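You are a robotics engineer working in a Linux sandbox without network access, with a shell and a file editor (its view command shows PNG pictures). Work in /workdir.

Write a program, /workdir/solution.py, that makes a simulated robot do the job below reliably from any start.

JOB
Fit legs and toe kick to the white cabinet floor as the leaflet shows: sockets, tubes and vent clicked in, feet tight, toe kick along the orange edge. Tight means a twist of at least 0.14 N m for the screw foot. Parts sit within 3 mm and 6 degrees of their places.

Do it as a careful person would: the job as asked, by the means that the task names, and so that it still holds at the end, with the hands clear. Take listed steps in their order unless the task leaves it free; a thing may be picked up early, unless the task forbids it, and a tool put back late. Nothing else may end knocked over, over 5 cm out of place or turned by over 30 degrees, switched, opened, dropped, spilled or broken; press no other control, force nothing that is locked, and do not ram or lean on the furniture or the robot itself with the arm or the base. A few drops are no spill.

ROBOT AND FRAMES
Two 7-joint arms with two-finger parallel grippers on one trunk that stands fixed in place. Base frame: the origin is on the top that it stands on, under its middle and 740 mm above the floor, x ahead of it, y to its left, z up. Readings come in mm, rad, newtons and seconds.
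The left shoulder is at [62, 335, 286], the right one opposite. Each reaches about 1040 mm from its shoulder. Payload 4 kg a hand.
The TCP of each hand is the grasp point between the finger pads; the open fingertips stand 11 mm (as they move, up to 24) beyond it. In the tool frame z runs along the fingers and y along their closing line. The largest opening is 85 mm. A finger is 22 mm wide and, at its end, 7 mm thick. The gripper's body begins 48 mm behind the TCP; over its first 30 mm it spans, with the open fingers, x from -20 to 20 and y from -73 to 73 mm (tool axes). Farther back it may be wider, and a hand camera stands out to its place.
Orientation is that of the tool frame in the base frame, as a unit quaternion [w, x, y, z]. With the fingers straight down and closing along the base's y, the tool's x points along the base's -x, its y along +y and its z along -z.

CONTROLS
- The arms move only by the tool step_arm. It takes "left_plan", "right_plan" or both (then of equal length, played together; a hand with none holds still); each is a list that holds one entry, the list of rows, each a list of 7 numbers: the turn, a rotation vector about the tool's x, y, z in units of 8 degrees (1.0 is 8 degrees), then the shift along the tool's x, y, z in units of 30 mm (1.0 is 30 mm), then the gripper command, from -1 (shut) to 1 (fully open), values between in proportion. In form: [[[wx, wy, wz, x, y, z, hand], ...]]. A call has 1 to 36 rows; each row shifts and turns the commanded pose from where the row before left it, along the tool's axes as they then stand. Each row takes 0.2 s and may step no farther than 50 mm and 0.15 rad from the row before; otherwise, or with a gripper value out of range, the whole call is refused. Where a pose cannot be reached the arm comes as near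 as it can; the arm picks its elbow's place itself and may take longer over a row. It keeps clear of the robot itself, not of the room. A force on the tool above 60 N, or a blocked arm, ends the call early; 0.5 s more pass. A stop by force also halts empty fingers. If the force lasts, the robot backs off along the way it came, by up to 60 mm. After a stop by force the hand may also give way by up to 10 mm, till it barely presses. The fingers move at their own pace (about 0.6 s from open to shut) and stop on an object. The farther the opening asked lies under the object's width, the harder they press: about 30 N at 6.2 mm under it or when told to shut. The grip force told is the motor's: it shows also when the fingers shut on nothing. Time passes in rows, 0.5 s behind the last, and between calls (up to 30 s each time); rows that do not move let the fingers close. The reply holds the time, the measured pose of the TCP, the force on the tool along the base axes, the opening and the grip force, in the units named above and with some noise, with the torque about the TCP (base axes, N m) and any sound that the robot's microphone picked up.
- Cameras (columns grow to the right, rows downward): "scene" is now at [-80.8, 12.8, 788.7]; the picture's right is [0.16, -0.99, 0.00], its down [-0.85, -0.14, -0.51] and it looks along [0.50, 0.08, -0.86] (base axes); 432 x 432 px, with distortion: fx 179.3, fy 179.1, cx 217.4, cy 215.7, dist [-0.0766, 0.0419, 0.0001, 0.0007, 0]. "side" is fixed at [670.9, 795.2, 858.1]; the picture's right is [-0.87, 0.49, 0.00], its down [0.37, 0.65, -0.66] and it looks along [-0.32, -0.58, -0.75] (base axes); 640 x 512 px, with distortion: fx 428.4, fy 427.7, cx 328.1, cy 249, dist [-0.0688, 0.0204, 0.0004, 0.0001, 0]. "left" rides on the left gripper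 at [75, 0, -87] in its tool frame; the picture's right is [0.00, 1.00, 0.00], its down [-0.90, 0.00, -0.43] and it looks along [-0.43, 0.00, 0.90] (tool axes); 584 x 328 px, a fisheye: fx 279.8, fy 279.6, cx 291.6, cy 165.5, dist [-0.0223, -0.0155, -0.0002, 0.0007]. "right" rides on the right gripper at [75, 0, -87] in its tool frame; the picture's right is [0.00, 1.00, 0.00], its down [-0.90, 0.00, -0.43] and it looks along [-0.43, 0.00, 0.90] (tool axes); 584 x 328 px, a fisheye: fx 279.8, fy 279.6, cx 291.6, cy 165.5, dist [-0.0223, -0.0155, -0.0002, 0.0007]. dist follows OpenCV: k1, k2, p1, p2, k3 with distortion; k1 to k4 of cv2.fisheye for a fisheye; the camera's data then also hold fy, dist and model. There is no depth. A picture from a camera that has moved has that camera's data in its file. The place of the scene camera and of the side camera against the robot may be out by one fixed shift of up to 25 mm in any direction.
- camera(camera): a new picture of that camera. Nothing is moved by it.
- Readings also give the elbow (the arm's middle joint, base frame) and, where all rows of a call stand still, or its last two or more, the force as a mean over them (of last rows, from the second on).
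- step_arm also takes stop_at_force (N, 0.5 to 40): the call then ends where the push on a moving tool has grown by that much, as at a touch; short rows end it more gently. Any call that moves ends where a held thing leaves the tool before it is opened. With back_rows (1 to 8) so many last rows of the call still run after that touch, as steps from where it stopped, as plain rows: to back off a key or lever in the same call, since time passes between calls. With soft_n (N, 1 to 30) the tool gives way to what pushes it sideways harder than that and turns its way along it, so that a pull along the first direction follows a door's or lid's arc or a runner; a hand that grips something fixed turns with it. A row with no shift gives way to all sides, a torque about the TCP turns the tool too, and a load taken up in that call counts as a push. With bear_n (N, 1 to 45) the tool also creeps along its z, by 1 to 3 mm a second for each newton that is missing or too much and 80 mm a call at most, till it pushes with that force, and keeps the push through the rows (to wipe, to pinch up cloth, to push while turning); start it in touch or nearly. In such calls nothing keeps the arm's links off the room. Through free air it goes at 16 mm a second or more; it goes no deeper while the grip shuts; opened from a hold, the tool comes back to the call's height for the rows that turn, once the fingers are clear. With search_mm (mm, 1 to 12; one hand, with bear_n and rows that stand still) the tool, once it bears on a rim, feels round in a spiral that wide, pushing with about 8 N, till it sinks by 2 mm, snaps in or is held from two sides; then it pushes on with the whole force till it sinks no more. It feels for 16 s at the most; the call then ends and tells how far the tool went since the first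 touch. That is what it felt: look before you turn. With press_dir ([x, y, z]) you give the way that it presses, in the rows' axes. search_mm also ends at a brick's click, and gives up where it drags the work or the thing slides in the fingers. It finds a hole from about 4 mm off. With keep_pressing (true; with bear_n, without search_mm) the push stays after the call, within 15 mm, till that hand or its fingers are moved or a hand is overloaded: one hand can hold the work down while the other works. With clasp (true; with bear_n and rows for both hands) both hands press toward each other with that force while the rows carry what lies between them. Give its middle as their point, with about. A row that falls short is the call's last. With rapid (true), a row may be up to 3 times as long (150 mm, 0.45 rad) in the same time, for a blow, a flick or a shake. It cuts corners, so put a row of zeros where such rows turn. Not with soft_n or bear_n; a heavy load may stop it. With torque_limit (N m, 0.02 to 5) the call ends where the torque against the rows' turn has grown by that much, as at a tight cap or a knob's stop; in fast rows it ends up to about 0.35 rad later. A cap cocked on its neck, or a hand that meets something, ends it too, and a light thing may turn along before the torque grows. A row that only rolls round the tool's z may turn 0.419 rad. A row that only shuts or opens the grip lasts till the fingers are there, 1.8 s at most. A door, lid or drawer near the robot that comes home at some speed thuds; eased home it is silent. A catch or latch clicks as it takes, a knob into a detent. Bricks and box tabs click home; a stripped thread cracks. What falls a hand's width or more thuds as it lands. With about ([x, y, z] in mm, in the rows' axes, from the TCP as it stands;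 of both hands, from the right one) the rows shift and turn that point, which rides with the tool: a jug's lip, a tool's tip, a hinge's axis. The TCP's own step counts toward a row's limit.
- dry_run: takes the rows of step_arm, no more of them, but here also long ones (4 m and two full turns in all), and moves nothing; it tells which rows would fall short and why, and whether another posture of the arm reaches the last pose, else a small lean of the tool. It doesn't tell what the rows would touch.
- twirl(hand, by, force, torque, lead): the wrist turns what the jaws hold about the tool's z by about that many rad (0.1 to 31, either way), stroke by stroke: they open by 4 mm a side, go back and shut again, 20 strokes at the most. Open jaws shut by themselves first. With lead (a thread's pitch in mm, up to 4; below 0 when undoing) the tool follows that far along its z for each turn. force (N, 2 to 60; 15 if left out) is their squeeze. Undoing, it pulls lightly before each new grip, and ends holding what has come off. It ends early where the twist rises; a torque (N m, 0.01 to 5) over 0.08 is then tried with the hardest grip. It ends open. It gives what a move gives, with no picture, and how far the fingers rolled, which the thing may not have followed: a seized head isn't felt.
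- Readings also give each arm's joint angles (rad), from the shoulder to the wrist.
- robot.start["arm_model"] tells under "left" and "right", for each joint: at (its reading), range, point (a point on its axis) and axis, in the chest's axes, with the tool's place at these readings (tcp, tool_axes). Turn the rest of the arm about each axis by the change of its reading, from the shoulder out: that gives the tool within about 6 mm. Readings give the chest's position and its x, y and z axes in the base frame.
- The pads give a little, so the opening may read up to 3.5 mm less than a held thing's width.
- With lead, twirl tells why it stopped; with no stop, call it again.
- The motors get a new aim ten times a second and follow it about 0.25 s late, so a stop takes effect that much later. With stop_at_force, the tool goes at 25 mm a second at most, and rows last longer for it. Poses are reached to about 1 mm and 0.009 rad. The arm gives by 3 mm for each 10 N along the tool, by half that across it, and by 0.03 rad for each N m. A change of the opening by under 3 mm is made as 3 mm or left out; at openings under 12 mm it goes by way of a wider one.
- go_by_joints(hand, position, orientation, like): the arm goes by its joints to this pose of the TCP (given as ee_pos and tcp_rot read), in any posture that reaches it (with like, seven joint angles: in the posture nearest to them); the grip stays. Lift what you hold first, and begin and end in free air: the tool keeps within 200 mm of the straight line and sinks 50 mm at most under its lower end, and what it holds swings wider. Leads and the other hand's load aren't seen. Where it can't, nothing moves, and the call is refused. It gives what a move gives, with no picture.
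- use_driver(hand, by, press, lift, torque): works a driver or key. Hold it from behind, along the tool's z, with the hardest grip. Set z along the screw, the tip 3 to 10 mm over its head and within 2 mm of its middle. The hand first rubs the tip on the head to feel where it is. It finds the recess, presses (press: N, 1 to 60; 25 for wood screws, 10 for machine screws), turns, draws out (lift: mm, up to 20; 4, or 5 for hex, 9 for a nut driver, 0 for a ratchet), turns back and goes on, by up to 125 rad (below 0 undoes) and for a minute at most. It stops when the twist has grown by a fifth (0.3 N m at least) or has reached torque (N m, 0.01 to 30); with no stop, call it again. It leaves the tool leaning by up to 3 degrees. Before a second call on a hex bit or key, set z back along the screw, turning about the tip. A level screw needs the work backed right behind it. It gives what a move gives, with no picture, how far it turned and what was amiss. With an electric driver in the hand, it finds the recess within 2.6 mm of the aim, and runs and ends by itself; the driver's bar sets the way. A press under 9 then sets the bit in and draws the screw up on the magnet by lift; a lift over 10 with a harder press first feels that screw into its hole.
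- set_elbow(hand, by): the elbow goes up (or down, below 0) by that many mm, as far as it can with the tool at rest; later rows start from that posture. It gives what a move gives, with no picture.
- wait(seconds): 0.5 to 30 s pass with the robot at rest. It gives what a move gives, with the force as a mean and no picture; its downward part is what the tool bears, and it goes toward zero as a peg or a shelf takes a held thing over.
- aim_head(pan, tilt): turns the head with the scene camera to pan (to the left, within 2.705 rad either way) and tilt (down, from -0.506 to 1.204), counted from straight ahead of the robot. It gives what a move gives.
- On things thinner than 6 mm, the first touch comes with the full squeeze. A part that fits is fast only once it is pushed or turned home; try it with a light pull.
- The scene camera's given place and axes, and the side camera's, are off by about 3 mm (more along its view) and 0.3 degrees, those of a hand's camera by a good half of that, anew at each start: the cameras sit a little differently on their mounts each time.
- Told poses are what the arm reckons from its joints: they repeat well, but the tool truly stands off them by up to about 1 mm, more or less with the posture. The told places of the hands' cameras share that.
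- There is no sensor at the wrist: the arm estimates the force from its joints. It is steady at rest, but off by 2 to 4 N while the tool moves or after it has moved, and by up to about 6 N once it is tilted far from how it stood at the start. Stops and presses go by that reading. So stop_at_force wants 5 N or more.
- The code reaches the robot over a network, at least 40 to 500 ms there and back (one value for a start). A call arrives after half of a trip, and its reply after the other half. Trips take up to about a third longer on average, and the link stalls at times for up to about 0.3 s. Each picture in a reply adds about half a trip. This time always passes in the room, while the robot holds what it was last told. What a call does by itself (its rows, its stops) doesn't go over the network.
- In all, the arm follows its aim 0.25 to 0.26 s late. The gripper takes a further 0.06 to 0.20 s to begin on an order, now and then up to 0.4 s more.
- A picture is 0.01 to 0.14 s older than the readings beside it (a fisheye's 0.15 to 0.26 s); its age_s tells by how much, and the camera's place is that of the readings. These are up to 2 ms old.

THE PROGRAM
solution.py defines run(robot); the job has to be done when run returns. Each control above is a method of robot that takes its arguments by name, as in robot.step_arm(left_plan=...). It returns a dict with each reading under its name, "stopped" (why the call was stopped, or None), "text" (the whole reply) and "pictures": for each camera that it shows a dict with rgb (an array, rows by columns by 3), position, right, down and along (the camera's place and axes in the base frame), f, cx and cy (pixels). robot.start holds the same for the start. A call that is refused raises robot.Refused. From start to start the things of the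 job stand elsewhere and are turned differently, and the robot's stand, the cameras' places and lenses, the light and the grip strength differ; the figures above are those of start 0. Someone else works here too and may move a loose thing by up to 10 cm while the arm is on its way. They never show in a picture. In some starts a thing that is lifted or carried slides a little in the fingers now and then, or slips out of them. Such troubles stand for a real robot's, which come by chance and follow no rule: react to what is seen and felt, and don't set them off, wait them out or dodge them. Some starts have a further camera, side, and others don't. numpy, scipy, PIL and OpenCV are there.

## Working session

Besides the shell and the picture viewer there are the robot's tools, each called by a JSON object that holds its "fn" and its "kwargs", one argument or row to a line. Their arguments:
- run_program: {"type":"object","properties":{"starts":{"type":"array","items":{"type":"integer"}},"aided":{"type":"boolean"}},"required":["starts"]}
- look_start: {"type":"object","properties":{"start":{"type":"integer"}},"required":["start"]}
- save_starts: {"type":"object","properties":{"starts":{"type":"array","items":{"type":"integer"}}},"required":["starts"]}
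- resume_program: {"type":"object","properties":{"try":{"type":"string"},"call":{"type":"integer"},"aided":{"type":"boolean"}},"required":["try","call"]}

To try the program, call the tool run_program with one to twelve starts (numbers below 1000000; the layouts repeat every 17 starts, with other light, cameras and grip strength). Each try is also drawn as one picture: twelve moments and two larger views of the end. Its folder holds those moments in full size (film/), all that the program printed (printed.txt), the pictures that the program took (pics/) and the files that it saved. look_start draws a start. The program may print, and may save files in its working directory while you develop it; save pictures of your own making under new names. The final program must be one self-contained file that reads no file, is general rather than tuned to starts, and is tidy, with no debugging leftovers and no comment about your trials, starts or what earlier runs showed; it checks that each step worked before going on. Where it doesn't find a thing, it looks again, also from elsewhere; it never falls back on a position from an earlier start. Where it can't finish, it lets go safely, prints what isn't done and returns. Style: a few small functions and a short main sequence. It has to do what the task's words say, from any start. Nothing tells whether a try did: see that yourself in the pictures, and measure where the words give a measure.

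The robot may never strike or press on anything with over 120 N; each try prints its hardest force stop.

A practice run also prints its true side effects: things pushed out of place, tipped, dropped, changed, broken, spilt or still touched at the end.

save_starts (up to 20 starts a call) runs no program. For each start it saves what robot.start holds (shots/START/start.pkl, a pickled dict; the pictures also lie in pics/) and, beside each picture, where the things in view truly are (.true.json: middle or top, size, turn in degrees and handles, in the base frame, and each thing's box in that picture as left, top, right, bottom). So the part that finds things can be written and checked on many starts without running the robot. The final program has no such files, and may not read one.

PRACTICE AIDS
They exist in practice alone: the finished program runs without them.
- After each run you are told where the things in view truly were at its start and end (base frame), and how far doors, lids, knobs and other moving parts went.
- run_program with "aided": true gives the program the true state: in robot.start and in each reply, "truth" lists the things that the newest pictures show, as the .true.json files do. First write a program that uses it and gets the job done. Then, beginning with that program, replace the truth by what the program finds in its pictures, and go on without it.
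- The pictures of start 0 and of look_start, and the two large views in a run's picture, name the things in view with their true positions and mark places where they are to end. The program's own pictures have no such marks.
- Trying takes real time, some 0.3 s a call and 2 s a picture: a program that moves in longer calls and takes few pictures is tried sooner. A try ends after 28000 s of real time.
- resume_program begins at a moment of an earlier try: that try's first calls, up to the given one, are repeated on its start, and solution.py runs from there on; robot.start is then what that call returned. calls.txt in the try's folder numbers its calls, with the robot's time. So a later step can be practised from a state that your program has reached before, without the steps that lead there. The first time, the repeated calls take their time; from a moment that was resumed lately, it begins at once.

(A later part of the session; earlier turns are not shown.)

```bash
cd /workdir && grep "TRIAL\|RESULT\|CALLS\|TROUBLE" runs/032_start11/log.txt | tr '\n' ' ' | sed 's/TRIAL/\n/g'
```

```text
  !! TROUBLE it found no way there; nothing moved 
 (-0.1,-0.0,0.2)(0.0,0.1,-0.0)True 0 0 0 board (-98.0,-9.6,66.0) RESULT in (-0.1,-0.1,-0.1) (-0,-1,0) CALLS 5 
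 (-0.1,-0.0,0.0)(0.0,0.1,-0.0)True 2 0 0 board (-99.0,-9.7,66.0) RESULT in (0.0,-0.4,-0.0) (0,-1,-1) CALLS 9 
 (-0.1,0.0,0.1)(0.0,0.1,-0.0)True -2 0 0 board (-98.9,-10.7,66.0) RESULT in (0.1,-0.1,0.5) (0,-2,0) CALLS 5 
 (-0.0,-0.0,0.2)(0.0,0.0,-0.0)True 0 0 1 board (-99.9,-10.7,66.0) RESULT in (0.2,0.5,0.0) (-1,-0,-1) CALLS 13 
 (0.0,0.0,-0.5)(0.0,0.1,-0.0)True 0 0 -1.5 board (-99.9,-10.7,66.0) RESULT in (0.4,0.3,0.4) (-1,-1,1) CALLS 7 
 (0.1,0.0,-0.1)(-0.0,-0.0,0.0)True 3 0 0 board (-98.9,-10.7,66.0)   !! TROUBLE the vent does not find its notch CALLS 6 
 (-0.1,0.0,0.7)(-0.0,-0.2,0.0)True -3 0 0 board (-98.9,-10.7,66.0) RESULT in (0.5,-0.5,0.1) (-0,0,1) CALLS 7 
 (-0.2,-0.0,0.8)(-0.0,-0.1,0.0)True 0 3 0 board (-98.9,-10.7,66.0) RESULT in (0.8,-0.6,-0.0) (-1,0,1) CALLS 5 
 (-0.0,0.0,-0.0)(-0.0,-0.0,0.0)True 0 -3.5 0 board (-99.0,-8.7,66.0) RESULT in (-0.2,0.2,0.5) (1,-2,0) CALLS 5 
 (-0.0,0.0,-0.2)(-0.0,-0.0,0.0)True 0 0 2 board (-98.9,-12.7,66.0)   !! TROUBLE the vent does not find its notch CALLS 12 
 (0.0,-0.1,0.5)(-0.0,-0.1,0.0)True 0 0 -2.5 board (-98.7,-17.7,66.0) RESULT stopped (0.1,-1.5,3.9) (-0,-1,3) CALLS 7 
 (-1.6,-0.0,4.8)(-0.0,-0.2,0.0)True 2 2 1 board (-98.7,-19.7,66.0) RESULT in (1.1,-0.5,0.3) (-2,-1,1) CALLS 5 
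 (0.1,-0.0,0.1)(-0.0,-0.2,0.0)True -2 -2 1 board (-98.8,-14.7,66.0) RESULT in (-0.7,-0.5,1.0) (-0,-0,1) CALLS 5 
 (0.1,-0.0,0.0)(-0.0,-0.2,0.0)True 2 -2 -1 board (-98.9,-13.7,66.0) RESULT in (-0.3,0.2,0.7) (-1,1,2) CALLS 5 
 (0.1,0.0,0.0)(-0.0,-0.2,0.0)True -2 2 -1 board (-98.9,-11.7,66.0) RESULT in (0.4,-1.1,0.5) (0,-2,4) CALLS 5 
 (0.1,-0.0,0.0)(-0.0,-0.2,0.0)True 4 0 0 board (-99.1,-6.7,66.0) RESULT in (0.2,0.4,0.7) (-1,-0,1) CALLS 5 
 (0.1,0.0,0.1)(-0.0,-0.1,0.0)True -4 0 0 board (-99.2,-3.7,66.0) RESULT in (0.2,-0.8,0.7) (-1,0,6) CALLS 5 
 (0.1,-0.0,0.0)(-0.0,-0.2,0.0)True 0 5 0 board (-99.2,-1.7,66.0) RESULT in (-0.2,0.3,-0.1) (-0,-1,1) CALLS 5 
 (0.0,0.0,-0.0)(-0.0,-0.1,0.0)True 0 -5.5 0 board (-99.3,1.3,66.0) RESULT in (-0.3,0.2,1.4) (-0,1,4) CALLS 5 
 (0.1,-0.0,0.0)(-0.0,-0.1,0.0)True 0 0 0 board (-99.3,1.3,66.0) RESULT in (-0.4,-0.2,0.5) (-1,-2,3) CALLS 5 
```

```bash
cd /workdir; ls; ls src; wc -l src/*.py; cat mk.sh; cat src/x_plain.py; cat src/x_log.py
```

```text
__pycache__
core.py
dev.py
e1.py
ed.py
ex0.py
kin0.py
lg.sh
lib0.py
mk.sh
mv0.py
pics
runs
sheet.py
shots
sm.sh
solution.py
src
start0
t1.py
t2.py
t_74.py
t_arm.py
t_cal.py
t_ch.py
t_co.py
t_co2.py
t_col.py
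t_dim.py
t_find.py
t_held.py
t_ins.py
t_mask.py
t_mb.py
t_mb2.py
t_pan.py
t_peg.py
t_plan.py
t_rrt.py
t_see.py
t_sv.py
t_vent.py
t_vh.py
t_x.py
truth.py
tt.py
v
a_geom.py
b_parts.py
c_arm.py
d_vision.py
e_find.py
f_plan.py
g_place.py
h_job.py
x_drop.py
x_exp.py
x_full.py
x_log.py
x_plain.py
x_survey.py
   181 src/a_geom.py
   124 src/b_parts.py
   262 src/c_arm.py
   320 src/d_vision.py
   158 src/e_find.py
    89 src/f_plan.py
   265 src/g_place.py
   475 src/h_job.py
    24 src/x_drop.py
    28 src/x_exp.py
    34 src/x_full.py
    79 src/x_log.py
    35 src/x_plain.py
    32 src/x_survey.py
  2106 total
#!/bin/bash
# mk.sh [state file]: dev build
cd /workdir; cat src/[a-h]_*.py src/x_log.py > solution.py
if [ -n "$1" ]; then echo "BLOB='$(base64 -w0 $1)'" >> solution.py; else echo "BLOB=None" >> solution.py; fi
cat src/x_exp.py >> solution.py; python3 -m py_compile solution.py

def _after(name):
    g=getattr(Fitter,name)
    def w(s,pose,depth):
        c=s.robot.clicks; L('  . hover',desc(Thing(s.grasp.thing.kind,s.held_pose())))
        try: return g(s,pose,depth)
        finally:
            if s.grasp: L('  . gap',name,V(s.held_pose()[:3,3]-pose[:3,3]),'clicks',s.robot.clicks-c)
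    setattr(Fitter,name,w)
for _n in ('snap_in','slip_on','screw_in'): _after(_n)
def rel():
    T=_TR.get('t',[]); P=[t for t in T if t['name']=='cabinet floor']
    if not P: return ''
    P=P[0]; F=frame(*P['centre'][:2],0,P['yaw']+90); out=[]
    if F[:3,0]@_J[0].panel[:3,0]<0: F=F@frame(yaw=180)
    for t in T:
        if _KN.get(t['name'],VENT if 'vent' in t['name'] else None) in (CLIP,BOARD,VENT):
            out.append('%s%s y%.0f t%s'%(t['name'][-5:],V(apply(inv(F),np.array([t['centre']]))[0]),(t['yaw']-P['yaw']+90)%180-90,t['tilt']))
    return ' '.join(out)
_lg=Fitter.let_go
def _lg2(s,w):
    _lg(s,w); s.look(s.hand)
    if s.fitted: t=s.fitted_things()[-1]; L('  . gap after',desc(t))
Fitter.let_go=_lg2
wrap(Fitter,'measure_board',lambda r,s:'gap measured %s %s'%(V(dict(s.fitted)[BOARD][:3,3]),rel()))
def print(*a):
    L('  . gap PRINT',*a)
    if sys.exc_info()[0] and not issubclass(sys.exc_info()[0],(Trouble,Defeat)): L('Error',traceback.format_exc()[-900:])
_run=run
def run(robot):
    if BLOB:
        j=restore(robot,BLOB); Workplace.get_bearings=lambda s:True; G['Fitter']=lambda r:j
    try: _run(robot); snapshot(_J[0])
    except Exception: L('Error',traceback.format_exc()[-600:])
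    finish()

# ---- DEV LOGGING
import pickle,time,sys,zlib,base64,traceback
_F=open('log.txt','w'); _N=[0]; _J=[None]; _TR={}
def L(*a): _F.write(" ".join(map(str,a))+"\n"); _F.flush()
def V(a,n=1): return '('+','.join('%.*f'%(n,x) for x in a)+')'
def PD(T): return V(T[:3,3])+V(np.degrees(turn_of(T)))
_KN={'cabinet floor':PANEL,'leg socket':SOCKET,'toe kick clip':CLIP,'leg tube':TUBE,'screw foot':FOOT,'toe kick board':BOARD,'air vent':VENT}
_call=Robot.call
def _c(s,control,**a):
    _N[0]+=1; t=time.time()
    try: r=getattr(s.controls,control)(**a)
    except s.controls.Refused as e: L(_N[0],control,'REFUSED',e,V(a.get('like',[]),2)); raise Refusal(str(e))
    s.reading={**s.reading,**r}; s.clicks+=any(w in str(r.get('heard')) for w in('snap','click'))
    h=a.get('hand') or a.get('camera') or ('left' if 'left_plan' in a else 'right' if 'right_plan' in a else _J[0].hand); R=s.reading
    ex={k:v for k,v in r.items() if not k.startswith(('left_','right_','chest','head','stopped_','stopped ')) and k not in('text','pictures','time_s','truth') and v is not None and 'joints allow' not in k}
    for k in [k for k in ex if k.startswith('stopp') and k!='stopped']: ex.pop(k)
    if 'stopped' in ex: ex['stopped']=ex['stopped'].replace('the force on the tool changed by as much as was asked','F').split('; the commanded')[0].replace('stopped in ','').replace(' hand)',')')
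    o={k:v for k,v in a.items() if k not in('left_plan','right_plan','hand','camera','position','orientation','like','seconds','press_dir')}
    if control=='camera':
        _TR['t']=r.get('truth') or []; _TR['n']=_N[0]; L(_N[0],'cam',h)
        _TR.setdefault('cams',{})[_N[0]]={k:v for k,v in R.items() if k not in('pictures','text','arm_model')}
    elif control!='wait' or set(ex)-{'stops'}: L(_N[0],'%.0f'%R['time_s'],control[:4],h[0],V(R[h+'_ee_pos']),'F'+V(R[h+'_ft_force'],0),'w%.1f'%R[h+'_width']+(' dq'+V(R[h+'_joint angles']-np.array(a['like']),1) if 'like' in a and abs(R[h+'_joint angles']-np.array(a['like'])).max()>0.15 else ''),' '.join('%s=%s'%(k[:4],v) for k,v in o.items()),' '.join('%s:%s'%(k[:5],v) for k,v in ex.items())[:330])
    return r['stopped']
Robot.call=_c
def truth_near(kind,p):
    c=[(norm(np.array(t['centre'])-p),t) for t in _TR.get('t',[]) if _KN.get(t['name']) is kind]
    if not c: return ''
    d,t=min(c,key=lambda x:x[0]); return ' T%s y%s t%s'%(V(p-t['centre']),t['yaw'],t['tilt']) if d<40 else ''
def desc(t): return '%s%s yaw%.1f up%.2f'%(t.kind.name,V(t.middle),np.degrees(np.arctan2(t.pose[1,0],t.pose[0,0])),t.pose[2,2])+truth_near(t.kind,t.middle)
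def wrap(o,n,f):
    g=getattr(o,n) if not isinstance(o,dict) else o[n]
    def w(*a,**k):
        t=time.time(); r=g(*a,**k); m=f(r,*a,**k)
        if m: L('  .',n,m,'[%.0fs]'%(time.time()-t) if time.time()-t>3 else '')
        return r
    setattr(o,n,w) if not isinstance(o,dict) else o.__setitem__(n,w)
G=globals()
wrap(G,'fit_held',lambda r,v,k,tool,hold,sp:'%.2f d%s %s'%(r[1],PD(inv(r[0])@hold),desc(Thing(k,tool@inv(r[0])))))
wrap(G,'chamfer_evidence',lambda r,*a:'%.1f'%r)
wrap(G,'peg_turn',lambda r,*a:'%.1f'%r)
wrap(G,'fit_resting',lambda r,vs,t,*a:sys._getframe(2).f_code.co_name not in('find','seek_panel','likely_poses') and '%.2f d%s %s'%(r[1],V((r[0]-t.pose)[:3,3]),desc(Thing(PANEL if t.kind.name==PANEL.name else t.kind,r[0]))))
wrap(G,'calibrate',lambda r,vs,p:'%d %s L%s R%s'%(len(vs),PD(r[0]),PD(r[1]['left']),PD(r[1]['right'])))
wrap(Search,'find',lambda r,s,k,*a:k.name+' '+' '.join('%.2f(%d,%d,%d)'%(m,*t.middle[:2],round(10*t.pose[2,2])) for m,t in r[:7]))
wrap(Workplace,'ranked',lambda r,s,f,loss=None:loss and 'gap INSPECT '+' '.join('%.2f(%d,%d,%d,u%.2f)'%(m,*t.middle,t.pose[2,2]) for m,t in r[:1]+[e for e in r if not alike(e[1],r[0][1])][:1])+' '+desc(r[0][1]))
wrap(G,'unseen',lambda r,*a:sys._getframe(2).f_code.co_name=='check_hold' and r[0]>0.1 and 'gap BARE %.2f'%r[0])
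wrap(Workplace,'take_stock',lambda r,s,v:'; '.join('%s%s'%(t.kind.name[:4],V(t.middle,0)) for t in s.loose))
wrap(Fitter,'choose',lambda r,s,k:'%.1f %s %s fit=%s w%.0f toolz%s hold%s'%(r.cost,r.hand,desc(r.thing),r.may_fit if r.drag is None else 'DRAG%s'%r.drag,r.width,V((r.thing.pose@r.hold)[:3,2],2),V(r.hold[:3,3],0)))
wrap(Fitter,'destination',lambda r,s:'%s final=%s q%s'%(desc(Thing(s.grasp.thing.kind,r[0])),r[2],V(r[1])))
_ti=Trouble.__init__
def _t(s,*a): _ti(s,*a); L('  !! TROUBLE',*a)
Trouble.__init__=_t
_KS=[PANEL,SOCKET,CLIP,TUBE,FOOT,BOARD,VENT]
def snapshot(j):
    th=lambda t:(_KS.index(t.kind),t.pose,t.sure,t.belief,t.drags)
    S={k:v for k,v in vars(j).items() if k not in('robot','loose','fitted','grasp','fixed','doubted','examined')}
    S.update(loose=[th(t) for t in j.loose],fitted=[(_KS.index(k),p) for k,p in j.fitted],grasp=j.grasp and tuple(j.grasp._replace(thing=th(j.grasp.thing))),opening=dict(j.robot.opening),start={k:v for k,v in _TR['start'].items() if k!='pictures'},n=_N[0])
    open('state_%d.pk'%_N[0],'wb').write(zlib.compress(pickle.dumps(S))); L('  . state',_N[0])
def restore(robot,blob):
    S=pickle.loads(zlib.decompress(base64.b64decode(blob))); now=robot.start
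    if 'corrections' in S:
        M=np.eye(4); M[:3,:3]=Rotation.from_matrix(np.array([[0,1,0],[-0.9034,0,-0.4288],[-0.4288,0,0.9034]]).T).as_matrix(); M=shifted(frame(pitch=-0.09)@M,75.07,0,-87.28)
        S['mounts']={h:M@c for h,c in S.pop('corrections').items()}
    class C:
        start=S.pop('start')
    j=Fitter(C); j.robot.controls=robot; j.robot.reading={**C.start,**now}; j.robot.opening=S.pop('opening'); _N[0]=S.pop('n'); _TR['start']=C.start
    th=lambda t:Thing(_KS[t[0]],*t[1:])
    vars(j).update(S); j.loose=[th(t) for t in j.loose]; j.fitted=[(_KS[k],p) for k,p in j.fitted]
    if j.grasp: j.grasp=Grasp(*j.grasp); j.grasp=j.grasp._replace(thing=th(j.grasp.thing))
    _J[0]=j; return j
_fi=Fitter.__init__
def _f(s,c): _fi(s,c); _J[0]=s; _TR['start']=c.start
Fitter.__init__=_f
for _n in ('pick','put'):
    def _mk(g):
        def w(s,*a,**k): snapshot(s); return g(s,*a,**k)
        return w
    setattr(Fitter,_n,_mk(getattr(Fitter,_n)))
def finish(): pickle.dump(_TR.get('cams'),open('cams.pk','wb'))
```

```bash
cd /workdir; cat src/a_geom.py src/b_parts.py src/c_arm.py
```

```text
"""Fit sockets, clips, tubes, feet, toe kick and vent to the cabinet floor.

Lengths are in mm, poses are 4x4 matrices in the base frame, and angles given to frame() are in degrees.
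"""
from collections import namedtuple
from contextlib import suppress
from copy import copy
from dataclasses import dataclass, field
from functools import cached_property, lru_cache, partial
from itertools import product

import cv2
import numpy as np
from numpy.linalg import inv, norm
from scipy.spatial.transform import Rotation

HANDS = ("left", "right")


class Trouble(Exception):
    """A step did not work out, and may be tried again."""


class Refusal(Trouble):
    """The robot would not take a call."""


class Defeat(Exception):
    """The job cannot be finished."""


MISHAPS = Trouble, ValueError, cv2.error    # the last two come of a view that shows too little


# ---------------------------------------------------------------- frames

def frame(x=0.0, y=0.0, z=0.0, yaw=0.0, pitch=0.0, roll=0.0):
    pose = np.eye(4)
    pose[:3, :3] = Rotation.from_euler("ZYX", [yaw, pitch, roll], degrees=True).as_matrix()
    pose[:3, 3] = x, y, z
    return pose


def apply(pose, points):
    """Carry points (n, 3) by one pose or by a stack of poses."""
    return points @ pose[..., :3, :3].swapaxes(-1, -2) + pose[..., None, :3, 3]


def shifted(pose, x=0.0, y=0.0, z=0.0):
    moved = pose.copy()
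    moved[..., :3, 3] += x, y, z
    return moved


def turn_of(pose):
    return Rotation.from_matrix(pose[..., :3, :3]).as_rotvec()


def unit(vectors):
    return vectors / np.maximum(norm(vectors, axis=-1, keepdims=True), 1e-9)


def lattice(*axes):
    return np.stack(np.meshgrid(*axes, indexing="ij"), -1)


# ---------------------------------------------------------------- solids

HOLLOW, DARK, LIGHT, METAL, WHITE, ROBOT = range(1, 7)


class Box(namedtuple("Box", "low high shade")):
    def edges(self, spacing, eye=None):
        """Points along the edges, and the edges' directions."""
        points, ways = [], []
        for axis in range(3):
            ticks = [[a, b] for a, b in zip(self.low, self.high)]
            count = int(np.ceil((self.high[axis] - self.low[axis]) / spacing))
            ticks[axis] = np.linspace(*ticks[axis], 2 * count + 1)[1::2]
            points.append(lattice(*ticks).reshape(-1, 3))
            ways.append(np.tile(np.eye(3)[axis], (4 * count, 1)))
        return np.vstack(points), np.vstack(ways)

    def skin(self, spacing):
        ticks = [np.linspace(a, b, int(np.ceil((b - a) / spacing)) + 1) for a, b in zip(self.low, self.high)]
        points = lattice(*ticks).reshape(-1, 3)
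        return points[((points == self.low) | (points == self.high)).any(1)]

    def moved(self, pose):
        """The box at a pose that keeps its faces square to the axes."""
        return Box(*np.sort(apply(pose, np.array([self.low, self.high])), axis=0), self.shade)

    def entry(self, eye, rays):
        """How far each ray goes before it meets the box."""
        a, b = (self.low - eye) / rays, (self.high - eye) / rays
        near, far = np.minimum(a, b).max(-1), np.maximum(a, b).min(-1)
        return np.where((near < far) & (far > 0), near, np.inf)


class Round(namedtuple("Round", "radius bore low high shade x y", defaults=(0.0, 0.0))):
    """A cylinder along z; hollow if the radius of its bore is above zero."""

    def edges(self, spacing, eye=None):
        """Points along the rims and the two outlines seen from the eye, and their directions."""
        points, ways = [], []
        for radius, z in product({self.radius, self.bore} - {0}, (self.low, self.high)):
            angles = np.linspace(0, 2 * np.pi, max(12, int(2 * np.pi * radius / spacing)), endpoint=False)
            points.append(np.c_[radius * np.cos(angles), radius * np.sin(angles), 0 * angles + z])
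            ways.append(np.c_[-np.sin(angles), np.cos(angles), 0 * angles])
        if eye is not None:
            x, y = eye[0] - self.x, eye[1] - self.y
            half = np.arccos(min(1.0, self.radius / (np.hypot(x, y) + 1e-9)))
            heights = np.arange(self.low + spacing / 2, self.high, spacing)
            for angle in np.arctan2(y, x) + np.array([-half, half]):
                points.append(lattice([self.radius * np.cos(angle)], [self.radius * np.sin(angle)], heights)[0, 0])
                ways.append(np.tile([0.0, 0.0, 1.0], (len(heights), 1)))
        return np.vstack(points) + [self.x, self.y, 0], np.vstack(ways)

    def skin(self, spacing):
        angles = np.linspace(0, 2 * np.pi, 4 * int(np.ceil(1.6 * self.radius / spacing)), endpoint=False)
        heights = np.linspace(self.low, self.high, int(np.ceil((self.high - self.low) / spacing)) + 1)
        angles, heights = lattice(angles, heights).reshape(-1, 2).T
        return np.c_[self.x + self.radius * np.cos(angles), self.y + self.radius * np.sin(angles), heights]

    def moved(self, pose):
        """The cylinder at a pose that keeps it upright."""
        x, y, z = apply(pose, np.array([[self.x, self.y, 0]]))[0]
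        return self._replace(low=self.low + z, high=self.high + z, x=x, y=y)

    def entry(self, eye, rays):
        """How far each ray goes before it meets the cylinder."""
        offset, flat = eye[:2] - (self.x, self.y), rays[..., :2]
        square = (flat ** 2).sum(-1)
        middle = -(flat @ offset) / square
        miss = offset @ offset - middle ** 2 * square
        outer, inner = (np.sqrt(np.maximum(r * r - miss, 0) / square) for r in (self.radius, self.bore))
        a, b = (self.low - eye[2]) / rays[..., 2], (self.high - eye[2]) / rays[..., 2]
        near, far = np.maximum(np.minimum(a, b), middle - outer), np.minimum(np.maximum(a, b), middle + outer)
        near = np.where(abs(near - middle) < inner, middle + inner, near)
        return np.where((near < far) & (far > 0), near, np.inf)


def box(xs, ys, zs, shade):
    return Box(*np.sort(np.array([xs, ys, zs], float)).T, shade)


# ---------------------------------------------------------------- the gripper

def tip_reach(width):
    """How far the fingertips stand beyond the TCP at this opening."""
    return 24 - 13 * (min(width, 85) / 85) ** 2.7


def finger_solids(width):
    tip, half = tip_reach(width), width / 2
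    solids = []
    for side in (-1, 1):
        solids += [box((-11, 11), (side * half, side * (half + 7.5)), (tip - 38, tip), ROBOT),
                   box((-13, 13), (side * (half + 5), side * (half + 15)), (tip - 50, tip - 18), ROBOT),
                   box((-19, 19), (side * half, side * (half + 31)), (-50, tip - 42), ROBOT)]
    return solids


def body_solids(width):
    """The links behind the fingers, which fold in as these close, and the housing with the camera."""
    half = min(73, width / 2 + 48)
    return [box((-20, 20), (-half, half), (-100, -48), ROBOT), box((-20, 20), (-73, 73), (-100, width / 4 - 69), ROBOT),
            box((-58, 66), (-40, 40), (-125, -79), ROBOT), box((64, 101), (-28, 28), (-118, -80), ROBOT),
            box((-46, 82), (-46, 46), (-185, -125), ROBOT)]


def grown(solid, margin):
    return Box(solid.low - margin, solid.high + margin, solid.shade)


@lru_cache(None)
def gripper_points(width, margin=0.0):
    """Points on the gripper in the tool frame; the body always has some room round it."""
    fingers = [grown(solid, margin).skin(6 if i % 3 == 0 else 14) for i, solid in enumerate(finger_solids(width))]
    return np.vstack(fingers + [grown(solid, 5 + margin).skin(24) for solid in body_solids(width)])


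# ---------------------------------------------------------------- the parts

USUAL, RARE, SHAKY = range(3)


@dataclass(eq=False)
class Kind:
    """A sort of part, drawn as it stands when fitted, with z up and its lowest point at z = 0."""
    name: str
    solids: list
    leans: list                                 # (pitch, roll, rarity) of each way that it can rest
    symmetry: int = 1                           # equal looks in a full turn about z; 0 for a round part
    pinches: list = field(default_factory=list)

    @cached_property
    def points(self):
        return np.vstack([solid.skin(5) for solid in self.solids])

    @cached_property
    def middle(self):
        return (self.points.min(0) + self.points.max(0)) / 2

    @cached_property
    def radius(self):
        return norm(self.points - self.middle, axis=1).max()

    @cached_property
    def rests(self):
        """Its resting poses on the plane z = 0, with its middle over the origin."""
        rests = [frame(pitch=pitch, roll=roll) @ frame(*-self.middle) for pitch, roll, _ in self.leans]
        return [shifted(rest, z=-apply(rest, self.points)[:, 2].min()) for rest in rests]

    def yaws(self, rest, step):
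        """The headings that look different in this resting pose."""
        if abs(rest[2, 2]) < 0.99:
            return np.arange(0, 360, step)
        return np.arange(0, 360 / self.symmetry, step) if self.symmetry else [0]

    @cached_property
    def grasps(self):
        """Tool poses in the part's frame, with the width and cost of each; only the part's looks tell them apart."""
        found = []
        for (origin, width, cost), tilt, side in product(self.pinches, range(-180, 180, 15), (0, 180)):
            if not self.symmetry and (side or tilt and abs(origin[2, 1]) > 0.99):
                continue
            solids = finger_solids(width + 1.5) + body_solids(width)
            for depth in (9, 6.5, 4, 1.5):
                pose = origin @ frame(yaw=side) @ frame(pitch=tilt) @ frame(z=depth - tip_reach(width))
                points = apply(inv(pose), self.points)
                if not any(((points > s.low - [1, 0, 1]) & (points < s.high + [1, 0, 1])).all(1).any() for s in solids):
                    found.append((pose, width, cost + (9 - depth) / 12))
        return tuple(map(np.array, zip(*found)))

    def cast(self, eye, rays):
        """The depth and shade that rays from the eye meet, all in the part's frame."""
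        depths = np.array([solid.entry(eye, rays + 1e-9) for solid in self.solids])
        depth = depths.min(0)
        return depth, np.where(depth < np.inf, np.array([solid.shade for solid in self.solids])[depths.argmin(0)], 0)


@dataclass(eq=False)
class Thing:
    kind: Kind
    pose: np.ndarray
    sure: int = 0           # 1 if it was set down here, 2 if it has been looked at from several sides
    belief: float = 0.0     # for the vent: how much speaks for its being the way up that the pose has it
    drags: int = 0

    @property
    def middle(self):
        return apply(self.pose, self.kind.middle[None])[0]

    @property
    def points(self):
        return apply(self.pose, self.kind.points)


Pinch = namedtuple("Pinch", "pose width cost")      # origin between the pads, y along their closing line; cost of its use


def pinch(z, width, cost=0.0, y=0.0, yaw=0.0, roll=0.0):
    return Pinch(frame(0, y, z, yaw) @ frame(pitch=180) @ frame(roll=roll), width, cost)


SIGNS = list(product((-1, 1), repeat=2))
LEGS = [(59.0 * x, 125.0 * y) for x, y in SIGNS]    # the cabinet floor's x runs from its orange edge to its back
PEGS = [(13.5 * x, 13.5 * y) for x, y in SIGNS]
PANEL_TOP = 18.0

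PANEL = Kind("cabinet floor", [box((-113, 113), (-180, 180), (0, PANEL_TOP), WHITE)]
             + [Round(3.7, 0, 17, PANEL_TOP + 0.01, HOLLOW, x + a, y + b) for x, y in LEGS for a, b in PEGS],
             [(0, 0, USUAL)], 2)
PANEL_FACE = box((-113, 113), (-180, 180), (PANEL_TOP, PANEL_TOP), WHITE).skin(30)
SOCKET = Kind("socket", [Round(24.9, 0, 11, 19.5, DARK), Round(21.2, 17.3, 19.5, 37, DARK),
                         Round(17.3, 0, 19.5, 36.9, HOLLOW)] + [Round(3.1, 0, 0, 11, DARK, *peg) for peg in PEGS],
              [(0, 0, USUAL), (102, 0, RARE), (53, 0, SHAKY), (180, 0, RARE)], 0,
              [pinch(30, 42), pinch(15.5, 49, 2)])
CLIP = Kind("clip", [Round(29.3, 25, 0, 13.8, LIGHT), box((28.6, 31.4), (-13, 13), (0, 28), LIGHT),
                     box((31.4, 45.5), (-13, 13), (0, 3.7), LIGHT), box((45.5, 48.3), (-13, 13), (0, 22), LIGHT),
                     box((47.2, 50.4), (-13, 13), (22, 28), LIGHT)],
            [(0, 0, USUAL), (194, 0, RARE), (84.5, 0, RARE), (20, 90, SHAKY), (20, -90, SHAKY)], 1,
            [pinch(9, 58.5, abs(yaw) / 150, yaw=yaw) for yaw in range(-45, 46, 15)])
TUBE = Kind("tube", [Round(15.4, 0, 0, 63, DARK), Round(15.7, 11.5, 63, 75, LIGHT), Round(11.5, 0, 63, 74.9, HOLLOW)],
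            [(0, 0, USUAL), (90, 0, USUAL), (180, 0, RARE)], 0,
            [pinch(46, 31), pinch(58, 31, 0.3), pinch(68, 31, 0.8), pinch(30, 31, 0.5), pinch(9, 31, 1.2),
             pinch(37.5, 75, 0.5, roll=90)])
FOOT = Kind("foot", [Round(9.2, 0, 0, 32, DARK), Round(25.3, 0, 32, 42.5, DARK), Round(19.3, 0, 42.5, 43.4, LIGHT)],
            [(0, 0, USUAL), (63, 0, RARE), (90, 0, SHAKY), (180, 0, RARE)], 0,
            [pinch(37.5, 50.5), pinch(14, 18.4, 0.5)])
BOARD = Kind("toe kick", [box((-6, 6), (-175, 175), (0, 50), DARK)]
             + [box((-6, 6), (54.5 * y, 175 * y), (50, 88), DARK) for y in (-1, 1)], [(0, 0, USUAL)], 2,
             [pinch(38, 12, yaw=90)])
VENT = Kind("vent", [box((-6, 6), (-54.5, 54.5), (0, 38), METAL)]
            + [box((6.5 * x, 9.5 * x), (48 * y, 60.5 * y), (0, 38), METAL) for x, y in SIGNS],
            [(0, 0, USUAL), (90, 0, USUAL), (0, 90, RARE), (180, 0, RARE)], 2,
            [pinch(22, 12, abs(y) / 30, y, 90) for y in (-30, 0, 30)]
            + [pinch(19, 38, 0.3, y, 90, 90) for y in (-30, 0, 30)])

VENT_CORE = Kind("vent without its chamfers", VENT.solids[:1] + [
    Box(lip.low + [0, 0, 3.2], lip.high - [0, 0, 3.2], METAL) for lip in VENT.solids[1:]], [])
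# The ends of lines on a lip of the vent, and whether there is an edge with (1) or without (-1) a chamfer at its foot.
CHAMFER_LINES = [((8.2, 60.5, 0.3), (7.1, 60.5, 2.2), 1), ((8.3, 55, 0), (8.3, 60, 0), 1), ((6.5, 55, 3.2), (6.5, 60, 3.2), 1),
                 ((6.5, 60.5, 0.3), (6.5, 60.5, 2.2), -1), ((6.5, 55, 0), (6.5, 60, 0), -1)]

# ---------------------------------------------------------------- the arms

class Arm:
    """Kinematics of one arm. Its joints turn about z, y, z, y, z, y, z when it stands straight up."""

    def __init__(self, start, hand):
        model = start["arm_model"][hand]
        chest, tool = frame(*start["chest position"]), frame(*model["tcp"])
        chest[:3, :3] = np.transpose(start["chest axes"])
        tool[:3, :3] = Rotation.from_matrix(np.transpose(model["tool_axes"])).as_matrix()
        self.hand, self.limits, self.at = hand, np.array(model["range"]), np.array(model["at"])
        self.tool, self.points = chest @ tool, apply(chest, np.array(model["point"]))
        self.axes = unit(np.array(model["axis"]) @ chest[:3, :3].T)
        self.tool, self.points, self.axes = self.forward(np.zeros(7))
        self.at = np.zeros(7)
        self.shoulder = self.points[1]

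    def forward(self, angles):
        """Tool pose, joint places and joint axes for one posture or a stack of them."""
        vectors = (angles - self.at)[..., None] * self.axes
        turns = Rotation.from_rotvec(vectors.reshape(-1, 3)).as_matrix().reshape(*angles.shape, 3, 3)
        pose = np.zeros(angles.shape[:-1] + (4, 4)) + np.eye(4)
        points, axes = [], []
        for i in range(7):
            points.append(pose[..., :3, :3] @ self.points[i] + pose[..., :3, 3])
            axes.append(pose[..., :3, :3] @ self.axes[i])
            pose[..., :3, :3] = pose[..., :3, :3] @ turns[..., i, :, :]
            pose[..., :3, 3] = points[-1] - pose[..., :3, :3] @ self.points[i]
        return pose @ self.tool, np.stack(points, -2), np.stack(axes, -2)

    def follow(self, goals, angles, rounds=6):
        """Postures near the given ones that reach the goals, and which of them are good."""
        for _ in range(rounds):
            poses, points, axes = self.forward(angles)
            error = np.c_[(goals - poses)[:, :3, 3] / 300, turn_of(goals @ inv(poses))]
            jacobian = np.concatenate([np.cross(axes, poses[:, None, :3, 3] - points) / 300, axes], -1)
            square = jacobian.swapaxes(1, 2) @ jacobian + 2e-4 * np.eye(6)
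            angles = angles + np.clip(jacobian @ np.linalg.solve(square, error[..., None]), -0.4, 0.4)[..., 0]
        within = (angles > self.limits[:, 0] + 0.06) & (angles < self.limits[:, 1] - 0.06)
        return angles, within.all(1) & (abs(error).max(1) < 0.004) & (angles[:, 3] > 0.3)

    def reach(self, goals, swivel=0.0):
        """Elbow-up postures for the goals with the third joint at about swivel, and which are good."""
        upper, fore = norm(self.points[3] - self.shoulder), norm(self.points[5] - self.points[3])
        wrist = goals[:, :3, 3] - norm(self.tool[:3, 3] - self.points[5]) * goals[:, :3, 2] - self.shoulder
        bend = np.arccos(np.clip(((wrist ** 2).sum(1) - upper ** 2 - fore ** 2) / (2 * upper * fore), -1, 1))
        ahead, aside = fore * np.sin(bend) * np.cos(swivel), fore * np.sin(bend) * np.sin(swivel)
        out = np.sqrt(np.maximum(wrist[:, 0] ** 2 + wrist[:, 1] ** 2 - aside ** 2, 1))
        pan = np.arctan2(wrist[:, 1], wrist[:, 0]) - np.arctan2(aside, out)
        lean = np.arctan2(out, wrist[:, 2]) - np.arctan2(ahead, upper + fore * np.cos(bend))
        signs = np.sign(self.axes[:, 1:].sum(1))
        angles = np.c_[pan, lean, swivel + 0 * pan, bend, np.zeros((len(goals), 3))]
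        straight = self.forward(angles * signs)[0][:, :3, :3] @ self.tool[:3, :3].T
        rest = straight.swapaxes(1, 2) @ goals[:, :3, :3] @ self.tool[:3, :3].T
        flip = np.where(rest[:, 0, 2] < -0.3 * abs(rest[:, 1, 2]), -1, 1)
        angles[:, 4] = np.arctan2(flip * rest[:, 1, 2], flip * rest[:, 0, 2])
        angles[:, 5] = flip * np.arccos(np.clip(rest[:, 2, 2], -1, 1))
        angles[:, 6] = np.arctan2(flip * rest[:, 2, 1], -flip * rest[:, 2, 0])
        return self.follow(goals, (angles * signs + np.pi) % (2 * np.pi) - np.pi, 4)

    def spine(self, angles):
        """Points along the middle of the links, from above the shoulder to the gripper's body."""
        poses, joints, _ = self.forward(angles)
        knots = [joints[..., 1, :], joints[..., 3, :], joints[..., 5, :], poses[..., :3, 3]]
        shares = ((0.45, 0.6, 0.8, 1.0), (0.2, 0.4, 0.6, 0.8, 1.0), (0.2, 0.4, 0.6, 0.8))
        return np.stack([a + share * (b - a) for a, b, some in zip(knots, knots[1:], shares) for share in some], -2)

    def skeleton(self, angles):
        """The spine of one posture, from the shoulder on."""
        spine = self.spine(angles)
        return np.vstack([self.shoulder, (self.shoulder + spine[0]) / 2, spine])


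class Relief:
    """Heights of everything on the table, on a grid."""

    CELL, CORNER, SHAPE = 2.0, np.array([-240.0, -900.0]), (560, 900)

    def __init__(self, heights, things):
        self.heights = heights.copy()
        for thing in things:
            for solid in thing.kind.solids:
                points = apply(thing.pose, solid.skin(8))
                cells = np.round((points[:, :2] - self.CORNER) / self.CELL).astype(np.int32)[:, ::-1]
                layer = cv2.fillConvexPoly(np.zeros_like(heights), cv2.convexHull(cells), points[:, 2].max())
                self.heights = np.maximum(self.heights, layer)
        self.heights = cv2.dilate(self.heights, np.ones((3, 3)))

    @classmethod
    def cells(cls):
        return cls.CORNER + cls.CELL * lattice(*map(np.arange, cls.SHAPE))

    def height(self, points):
        cells = np.clip(np.round((points[..., :2] - self.CORNER) / self.CELL), 0, np.array(self.SHAPE) - 1).astype(int)
        return self.heights[cells[..., 0], cells[..., 1]]

    def room_under(self, points):
        return points[..., 2] - self.height(points)

    def clearance(self, poses, points):
        """For each pose, the least height of the points above what lies under them."""
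        chunks = (apply(poses[i:i + 500], points) for i in range(0, len(poses), 500))
        return np.concatenate([np.zeros(0)] + [self.room_under(chunk).min(-1) for chunk in chunks])


class Robot:
    """The robot's controls, with the newest readings kept at hand."""

    def __init__(self, controls):
        self.controls, self.reading = controls, controls.start
        self.arms = {hand: Arm(controls.start, hand) for hand in HANDS}
        self.opening = {hand: 85.0 for hand in HANDS}
        self.clicks = 0

    def call(self, control, **arguments):
        """Run a control and return why it was stopped, or None."""
        try:
            reply = getattr(self.controls, control)(**arguments)
        except self.controls.Refused as refusal:
            raise Refusal(f"{control} was refused: {refusal}") from refusal
        self.reading = {**self.reading, **reply}
        self.clicks += any(word in str(reply.get("heard")) for word in ("snap", "click"))
        return reply["stopped"]

    def pose(self, hand):
        pose = frame(*self.reading[hand + "_ee_pos"])
        pose[:3, :3] = Rotation.from_quat(np.roll(self.reading[hand + "_tcp_rot"], -1)).as_matrix()
        return pose

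    def angles(self, hand):
        return np.array(self.reading[hand + "_joint angles"])

    def skeleton(self, hand):
        return self.arms[hand].skeleton(self.angles(hand))

    def width(self, hand):
        return self.reading[hand + "_width"]

    def force(self, hand):
        return np.array(self.reading[hand + "_ft_force"])

    def rows(self, hand, steps, **options):
        plan = [[*map(float, step), self.opening[hand] / 42.5 - 1] for step in steps]
        return self.call("step_arm", **{hand + "_plan": [plan]}, **options)

    def move(self, hand, goal, stride=25.0, **options):
        """Take the tool straight to the goal, by at most stride a row."""
        change = inv(self.pose(hand)) @ goal
        turn, shift = turn_of(change), change[:3, 3]
        count = int(np.clip(np.ceil(max(norm(shift) / stride, norm(turn) / 0.12)), 1, 36))
        shifts = Rotation.from_rotvec(np.outer(np.arange(count) / count, -turn)).apply(shift / count)
        return self.rows(hand, [(*np.degrees(turn / count) / 8, *step / 30) for step in shifts], **options)

    def reach(self, hand, goal, stride, force):
        """Move to the goal unless the tool touches something with this force on the way; returns whether it has."""
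        before = self.force(hand)
        if self.move(hand, goal, stride, stop_at_force=force):
            return True
        short = norm((self.pose(hand) - goal)[:3, 3]) > 6
        if short and norm(self.force(hand) - before) < 0.6 * force:
            raise Trouble("the arm fell short")
        return short

    def nudge(self, hand, x=0.0, y=0.0, z=0.0, stride=25.0, **options):
        return self.move(hand, shifted(self.pose(hand), x, y, z), stride, **options)

    def press(self, hand, force, slide=(0, 0), **options):
        """Bear straight down with this force for a while, sliding sideways by so much."""
        axes, count = self.pose(hand)[:3, :3], min(8 + int(norm(slide) / 3), 36)
        step = np.r_[0, 0, 0, slide @ axes[:2] / count / 30]
        return self.rows(hand, [step] * count, bear_n=force, press_dir=(-axes[2]).tolist(), **options)

    def grip(self, hand, opening):
        self.opening[hand] = float(np.clip(opening, 0, 85))
        self.rows(hand, np.zeros((2, 6)))

    def swing(self, hand, angles):
        """Go to a posture by the joints, in pieces that keep the tool near a straight line."""
        postures = np.linspace(self.angles(hand), angles, 21)
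        poses = self.arms[hand].forward(postures)[0]
        places = poses[:, :3, 3]
        bow = norm(places - np.linspace(places[0], places[-1], 21), axis=1).max()
        if bow < 150 and places[:, 2].min() > min(places[0, 2], places[-1, 2]) - 30:
            quaternion = np.roll(Rotation.from_matrix(poses[-1, :3, :3]).as_quat(), 1)
            try:
                return self.call("go_by_joints", hand=hand, position=places[-1].tolist(),
                                 orientation=quaternion.tolist(), like=angles.tolist())
            except Refusal:
                if abs(postures[-1] - postures[0]).max() < 0.5:
                    return self.move(hand, poses[-1])
        return self.swing(hand, postures[10]) or self.swing(hand, angles)


def other(hand):
    return HANDS[hand == "left"]


def link_rooms(arm, postures, relief, neighbour):
    """For each posture, the room that each bit of the links has to spare from the relief and from both arms."""
    spine = arm.spine(postures)
    hull = spine[:, :-2, None] + 56 * np.array([[1, 0, 0], [-1, 0, 0], [0, 1, 0], [0, -1, 0], [0, 0, -1]])
    apart = norm(spine[:, :, None] - neighbour, axis=-1).min(2)
    folded = norm(spine[:, -5:] - arm.shoulder, axis=-1)
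    return np.hstack([relief.room_under(hull).reshape(len(postures), -1), apart - 150, folded - 148])


def link_room(arm, postures, relief, neighbour):
    return link_rooms(arm, postures, relief, neighbour).min(1)


class Paths:
    """Ways for an arm between two postures on which the gripper and its load, the cloud, pass freely."""

    def __init__(self, arm, start, goal, relief, cloud, neighbour):
        self.arm, self.ends, self.relief, self.cloud, self.neighbour = arm, np.array([start, goal]), relief, cloud, neighbour
        self.least = [np.minimum(room, room.min(1, keepdims=True).clip(-20)) - 1 for room in self.rooms(self.ends)]

    def rooms(self, postures):
        """The room to spare at each point of the cloud, and at each bit of the links."""
        return (self.relief.room_under(apply(self.arm.forward(postures)[0], self.cloud)) - 20,
                link_rooms(self.arm, postures, self.relief, self.neighbour))

    def free(self, a, b):
        """Whether the straight way is free; near an end that lacks room itself, as much may be lacking."""
        postures = np.linspace(a, b, int(abs(b - a).max() / 0.02) + 2)
        away = abs(postures[:, None] - self.ends).max(-1, keepdims=True)
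        return all((room >= (least + away * np.maximum(gain, -1.5 * least)).min(1).clip(None, 0)).all()
                   for room, least, gain in zip(self.rooms(postures), self.least, (100, 40)))

    def exits(self, end):
        """Routes that begin at this end: none at all, and straight up."""
        goals = np.array([shifted(self.arm.forward(end)[0], z=z) for z in (50, 110, 200, 320)])
        postures, good = self.arm.follow(goals, np.tile(end, (len(goals), 1)), 10)
        return [[end]] + [[end, posture] for posture in postures[good] if self.free(end, posture)]

    def shortened(self, route):
        last = next(i for i in range(len(route) - 1, 0, -1) if i == 1 or self.free(route[0], route[i]))
        return [route[last]] + (self.shortened(route[last:]) if last < len(route) - 1 else [])

    def shortest(self):
        """The postures to go through, or None. Routes are grown at random from both ends till some meet."""
        if self.free(*self.ends):
            return [self.ends[1]]
        trees, random = [self.exits(end) for end in self.ends], np.random.default_rng(0)
        pairs, low, high = list(product(*trees)), *(self.arm.limits + [0.1, -0.1]).T
        for spread in np.linspace(0.3, 1.2, 25):
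            pairs.sort(key=lambda pair: (norm(np.diff(pair[0] + pair[1][::-1], axis=0), axis=1) + 0.4).sum())
            for ahead, behind in pairs:
                if self.free(ahead[-1], behind[-1]):
                    return self.shortened(ahead + behind[::-1])
            pairs = []
            for side in 40 * [0, 1]:
                aim = self.ends[0] + random.uniform() * (self.ends[1] - self.ends[0])
                aim = np.clip(aim + spread * random.normal(size=7) * [0.6, 0.6, 0.5, 0.5, 0.5, 0.6, 1], low, high)
                route = min(trees[side], key=lambda near: norm(near[-1] - aim))
                via = route[-1] + (aim - route[-1]) * min(1, random.uniform(0.2, 1.2) / norm(aim - route[-1]))
                if self.free(route[-1], via):
                    trees[side].append(route + [via])
                    nearest = min(trees[1 - side], key=lambda far: norm(far[-1] - via))
                    pairs += [(route + [via], far)[::1 - 2 * side] for far in (nearest, *trees[1 - side][:3])]
        return None
```

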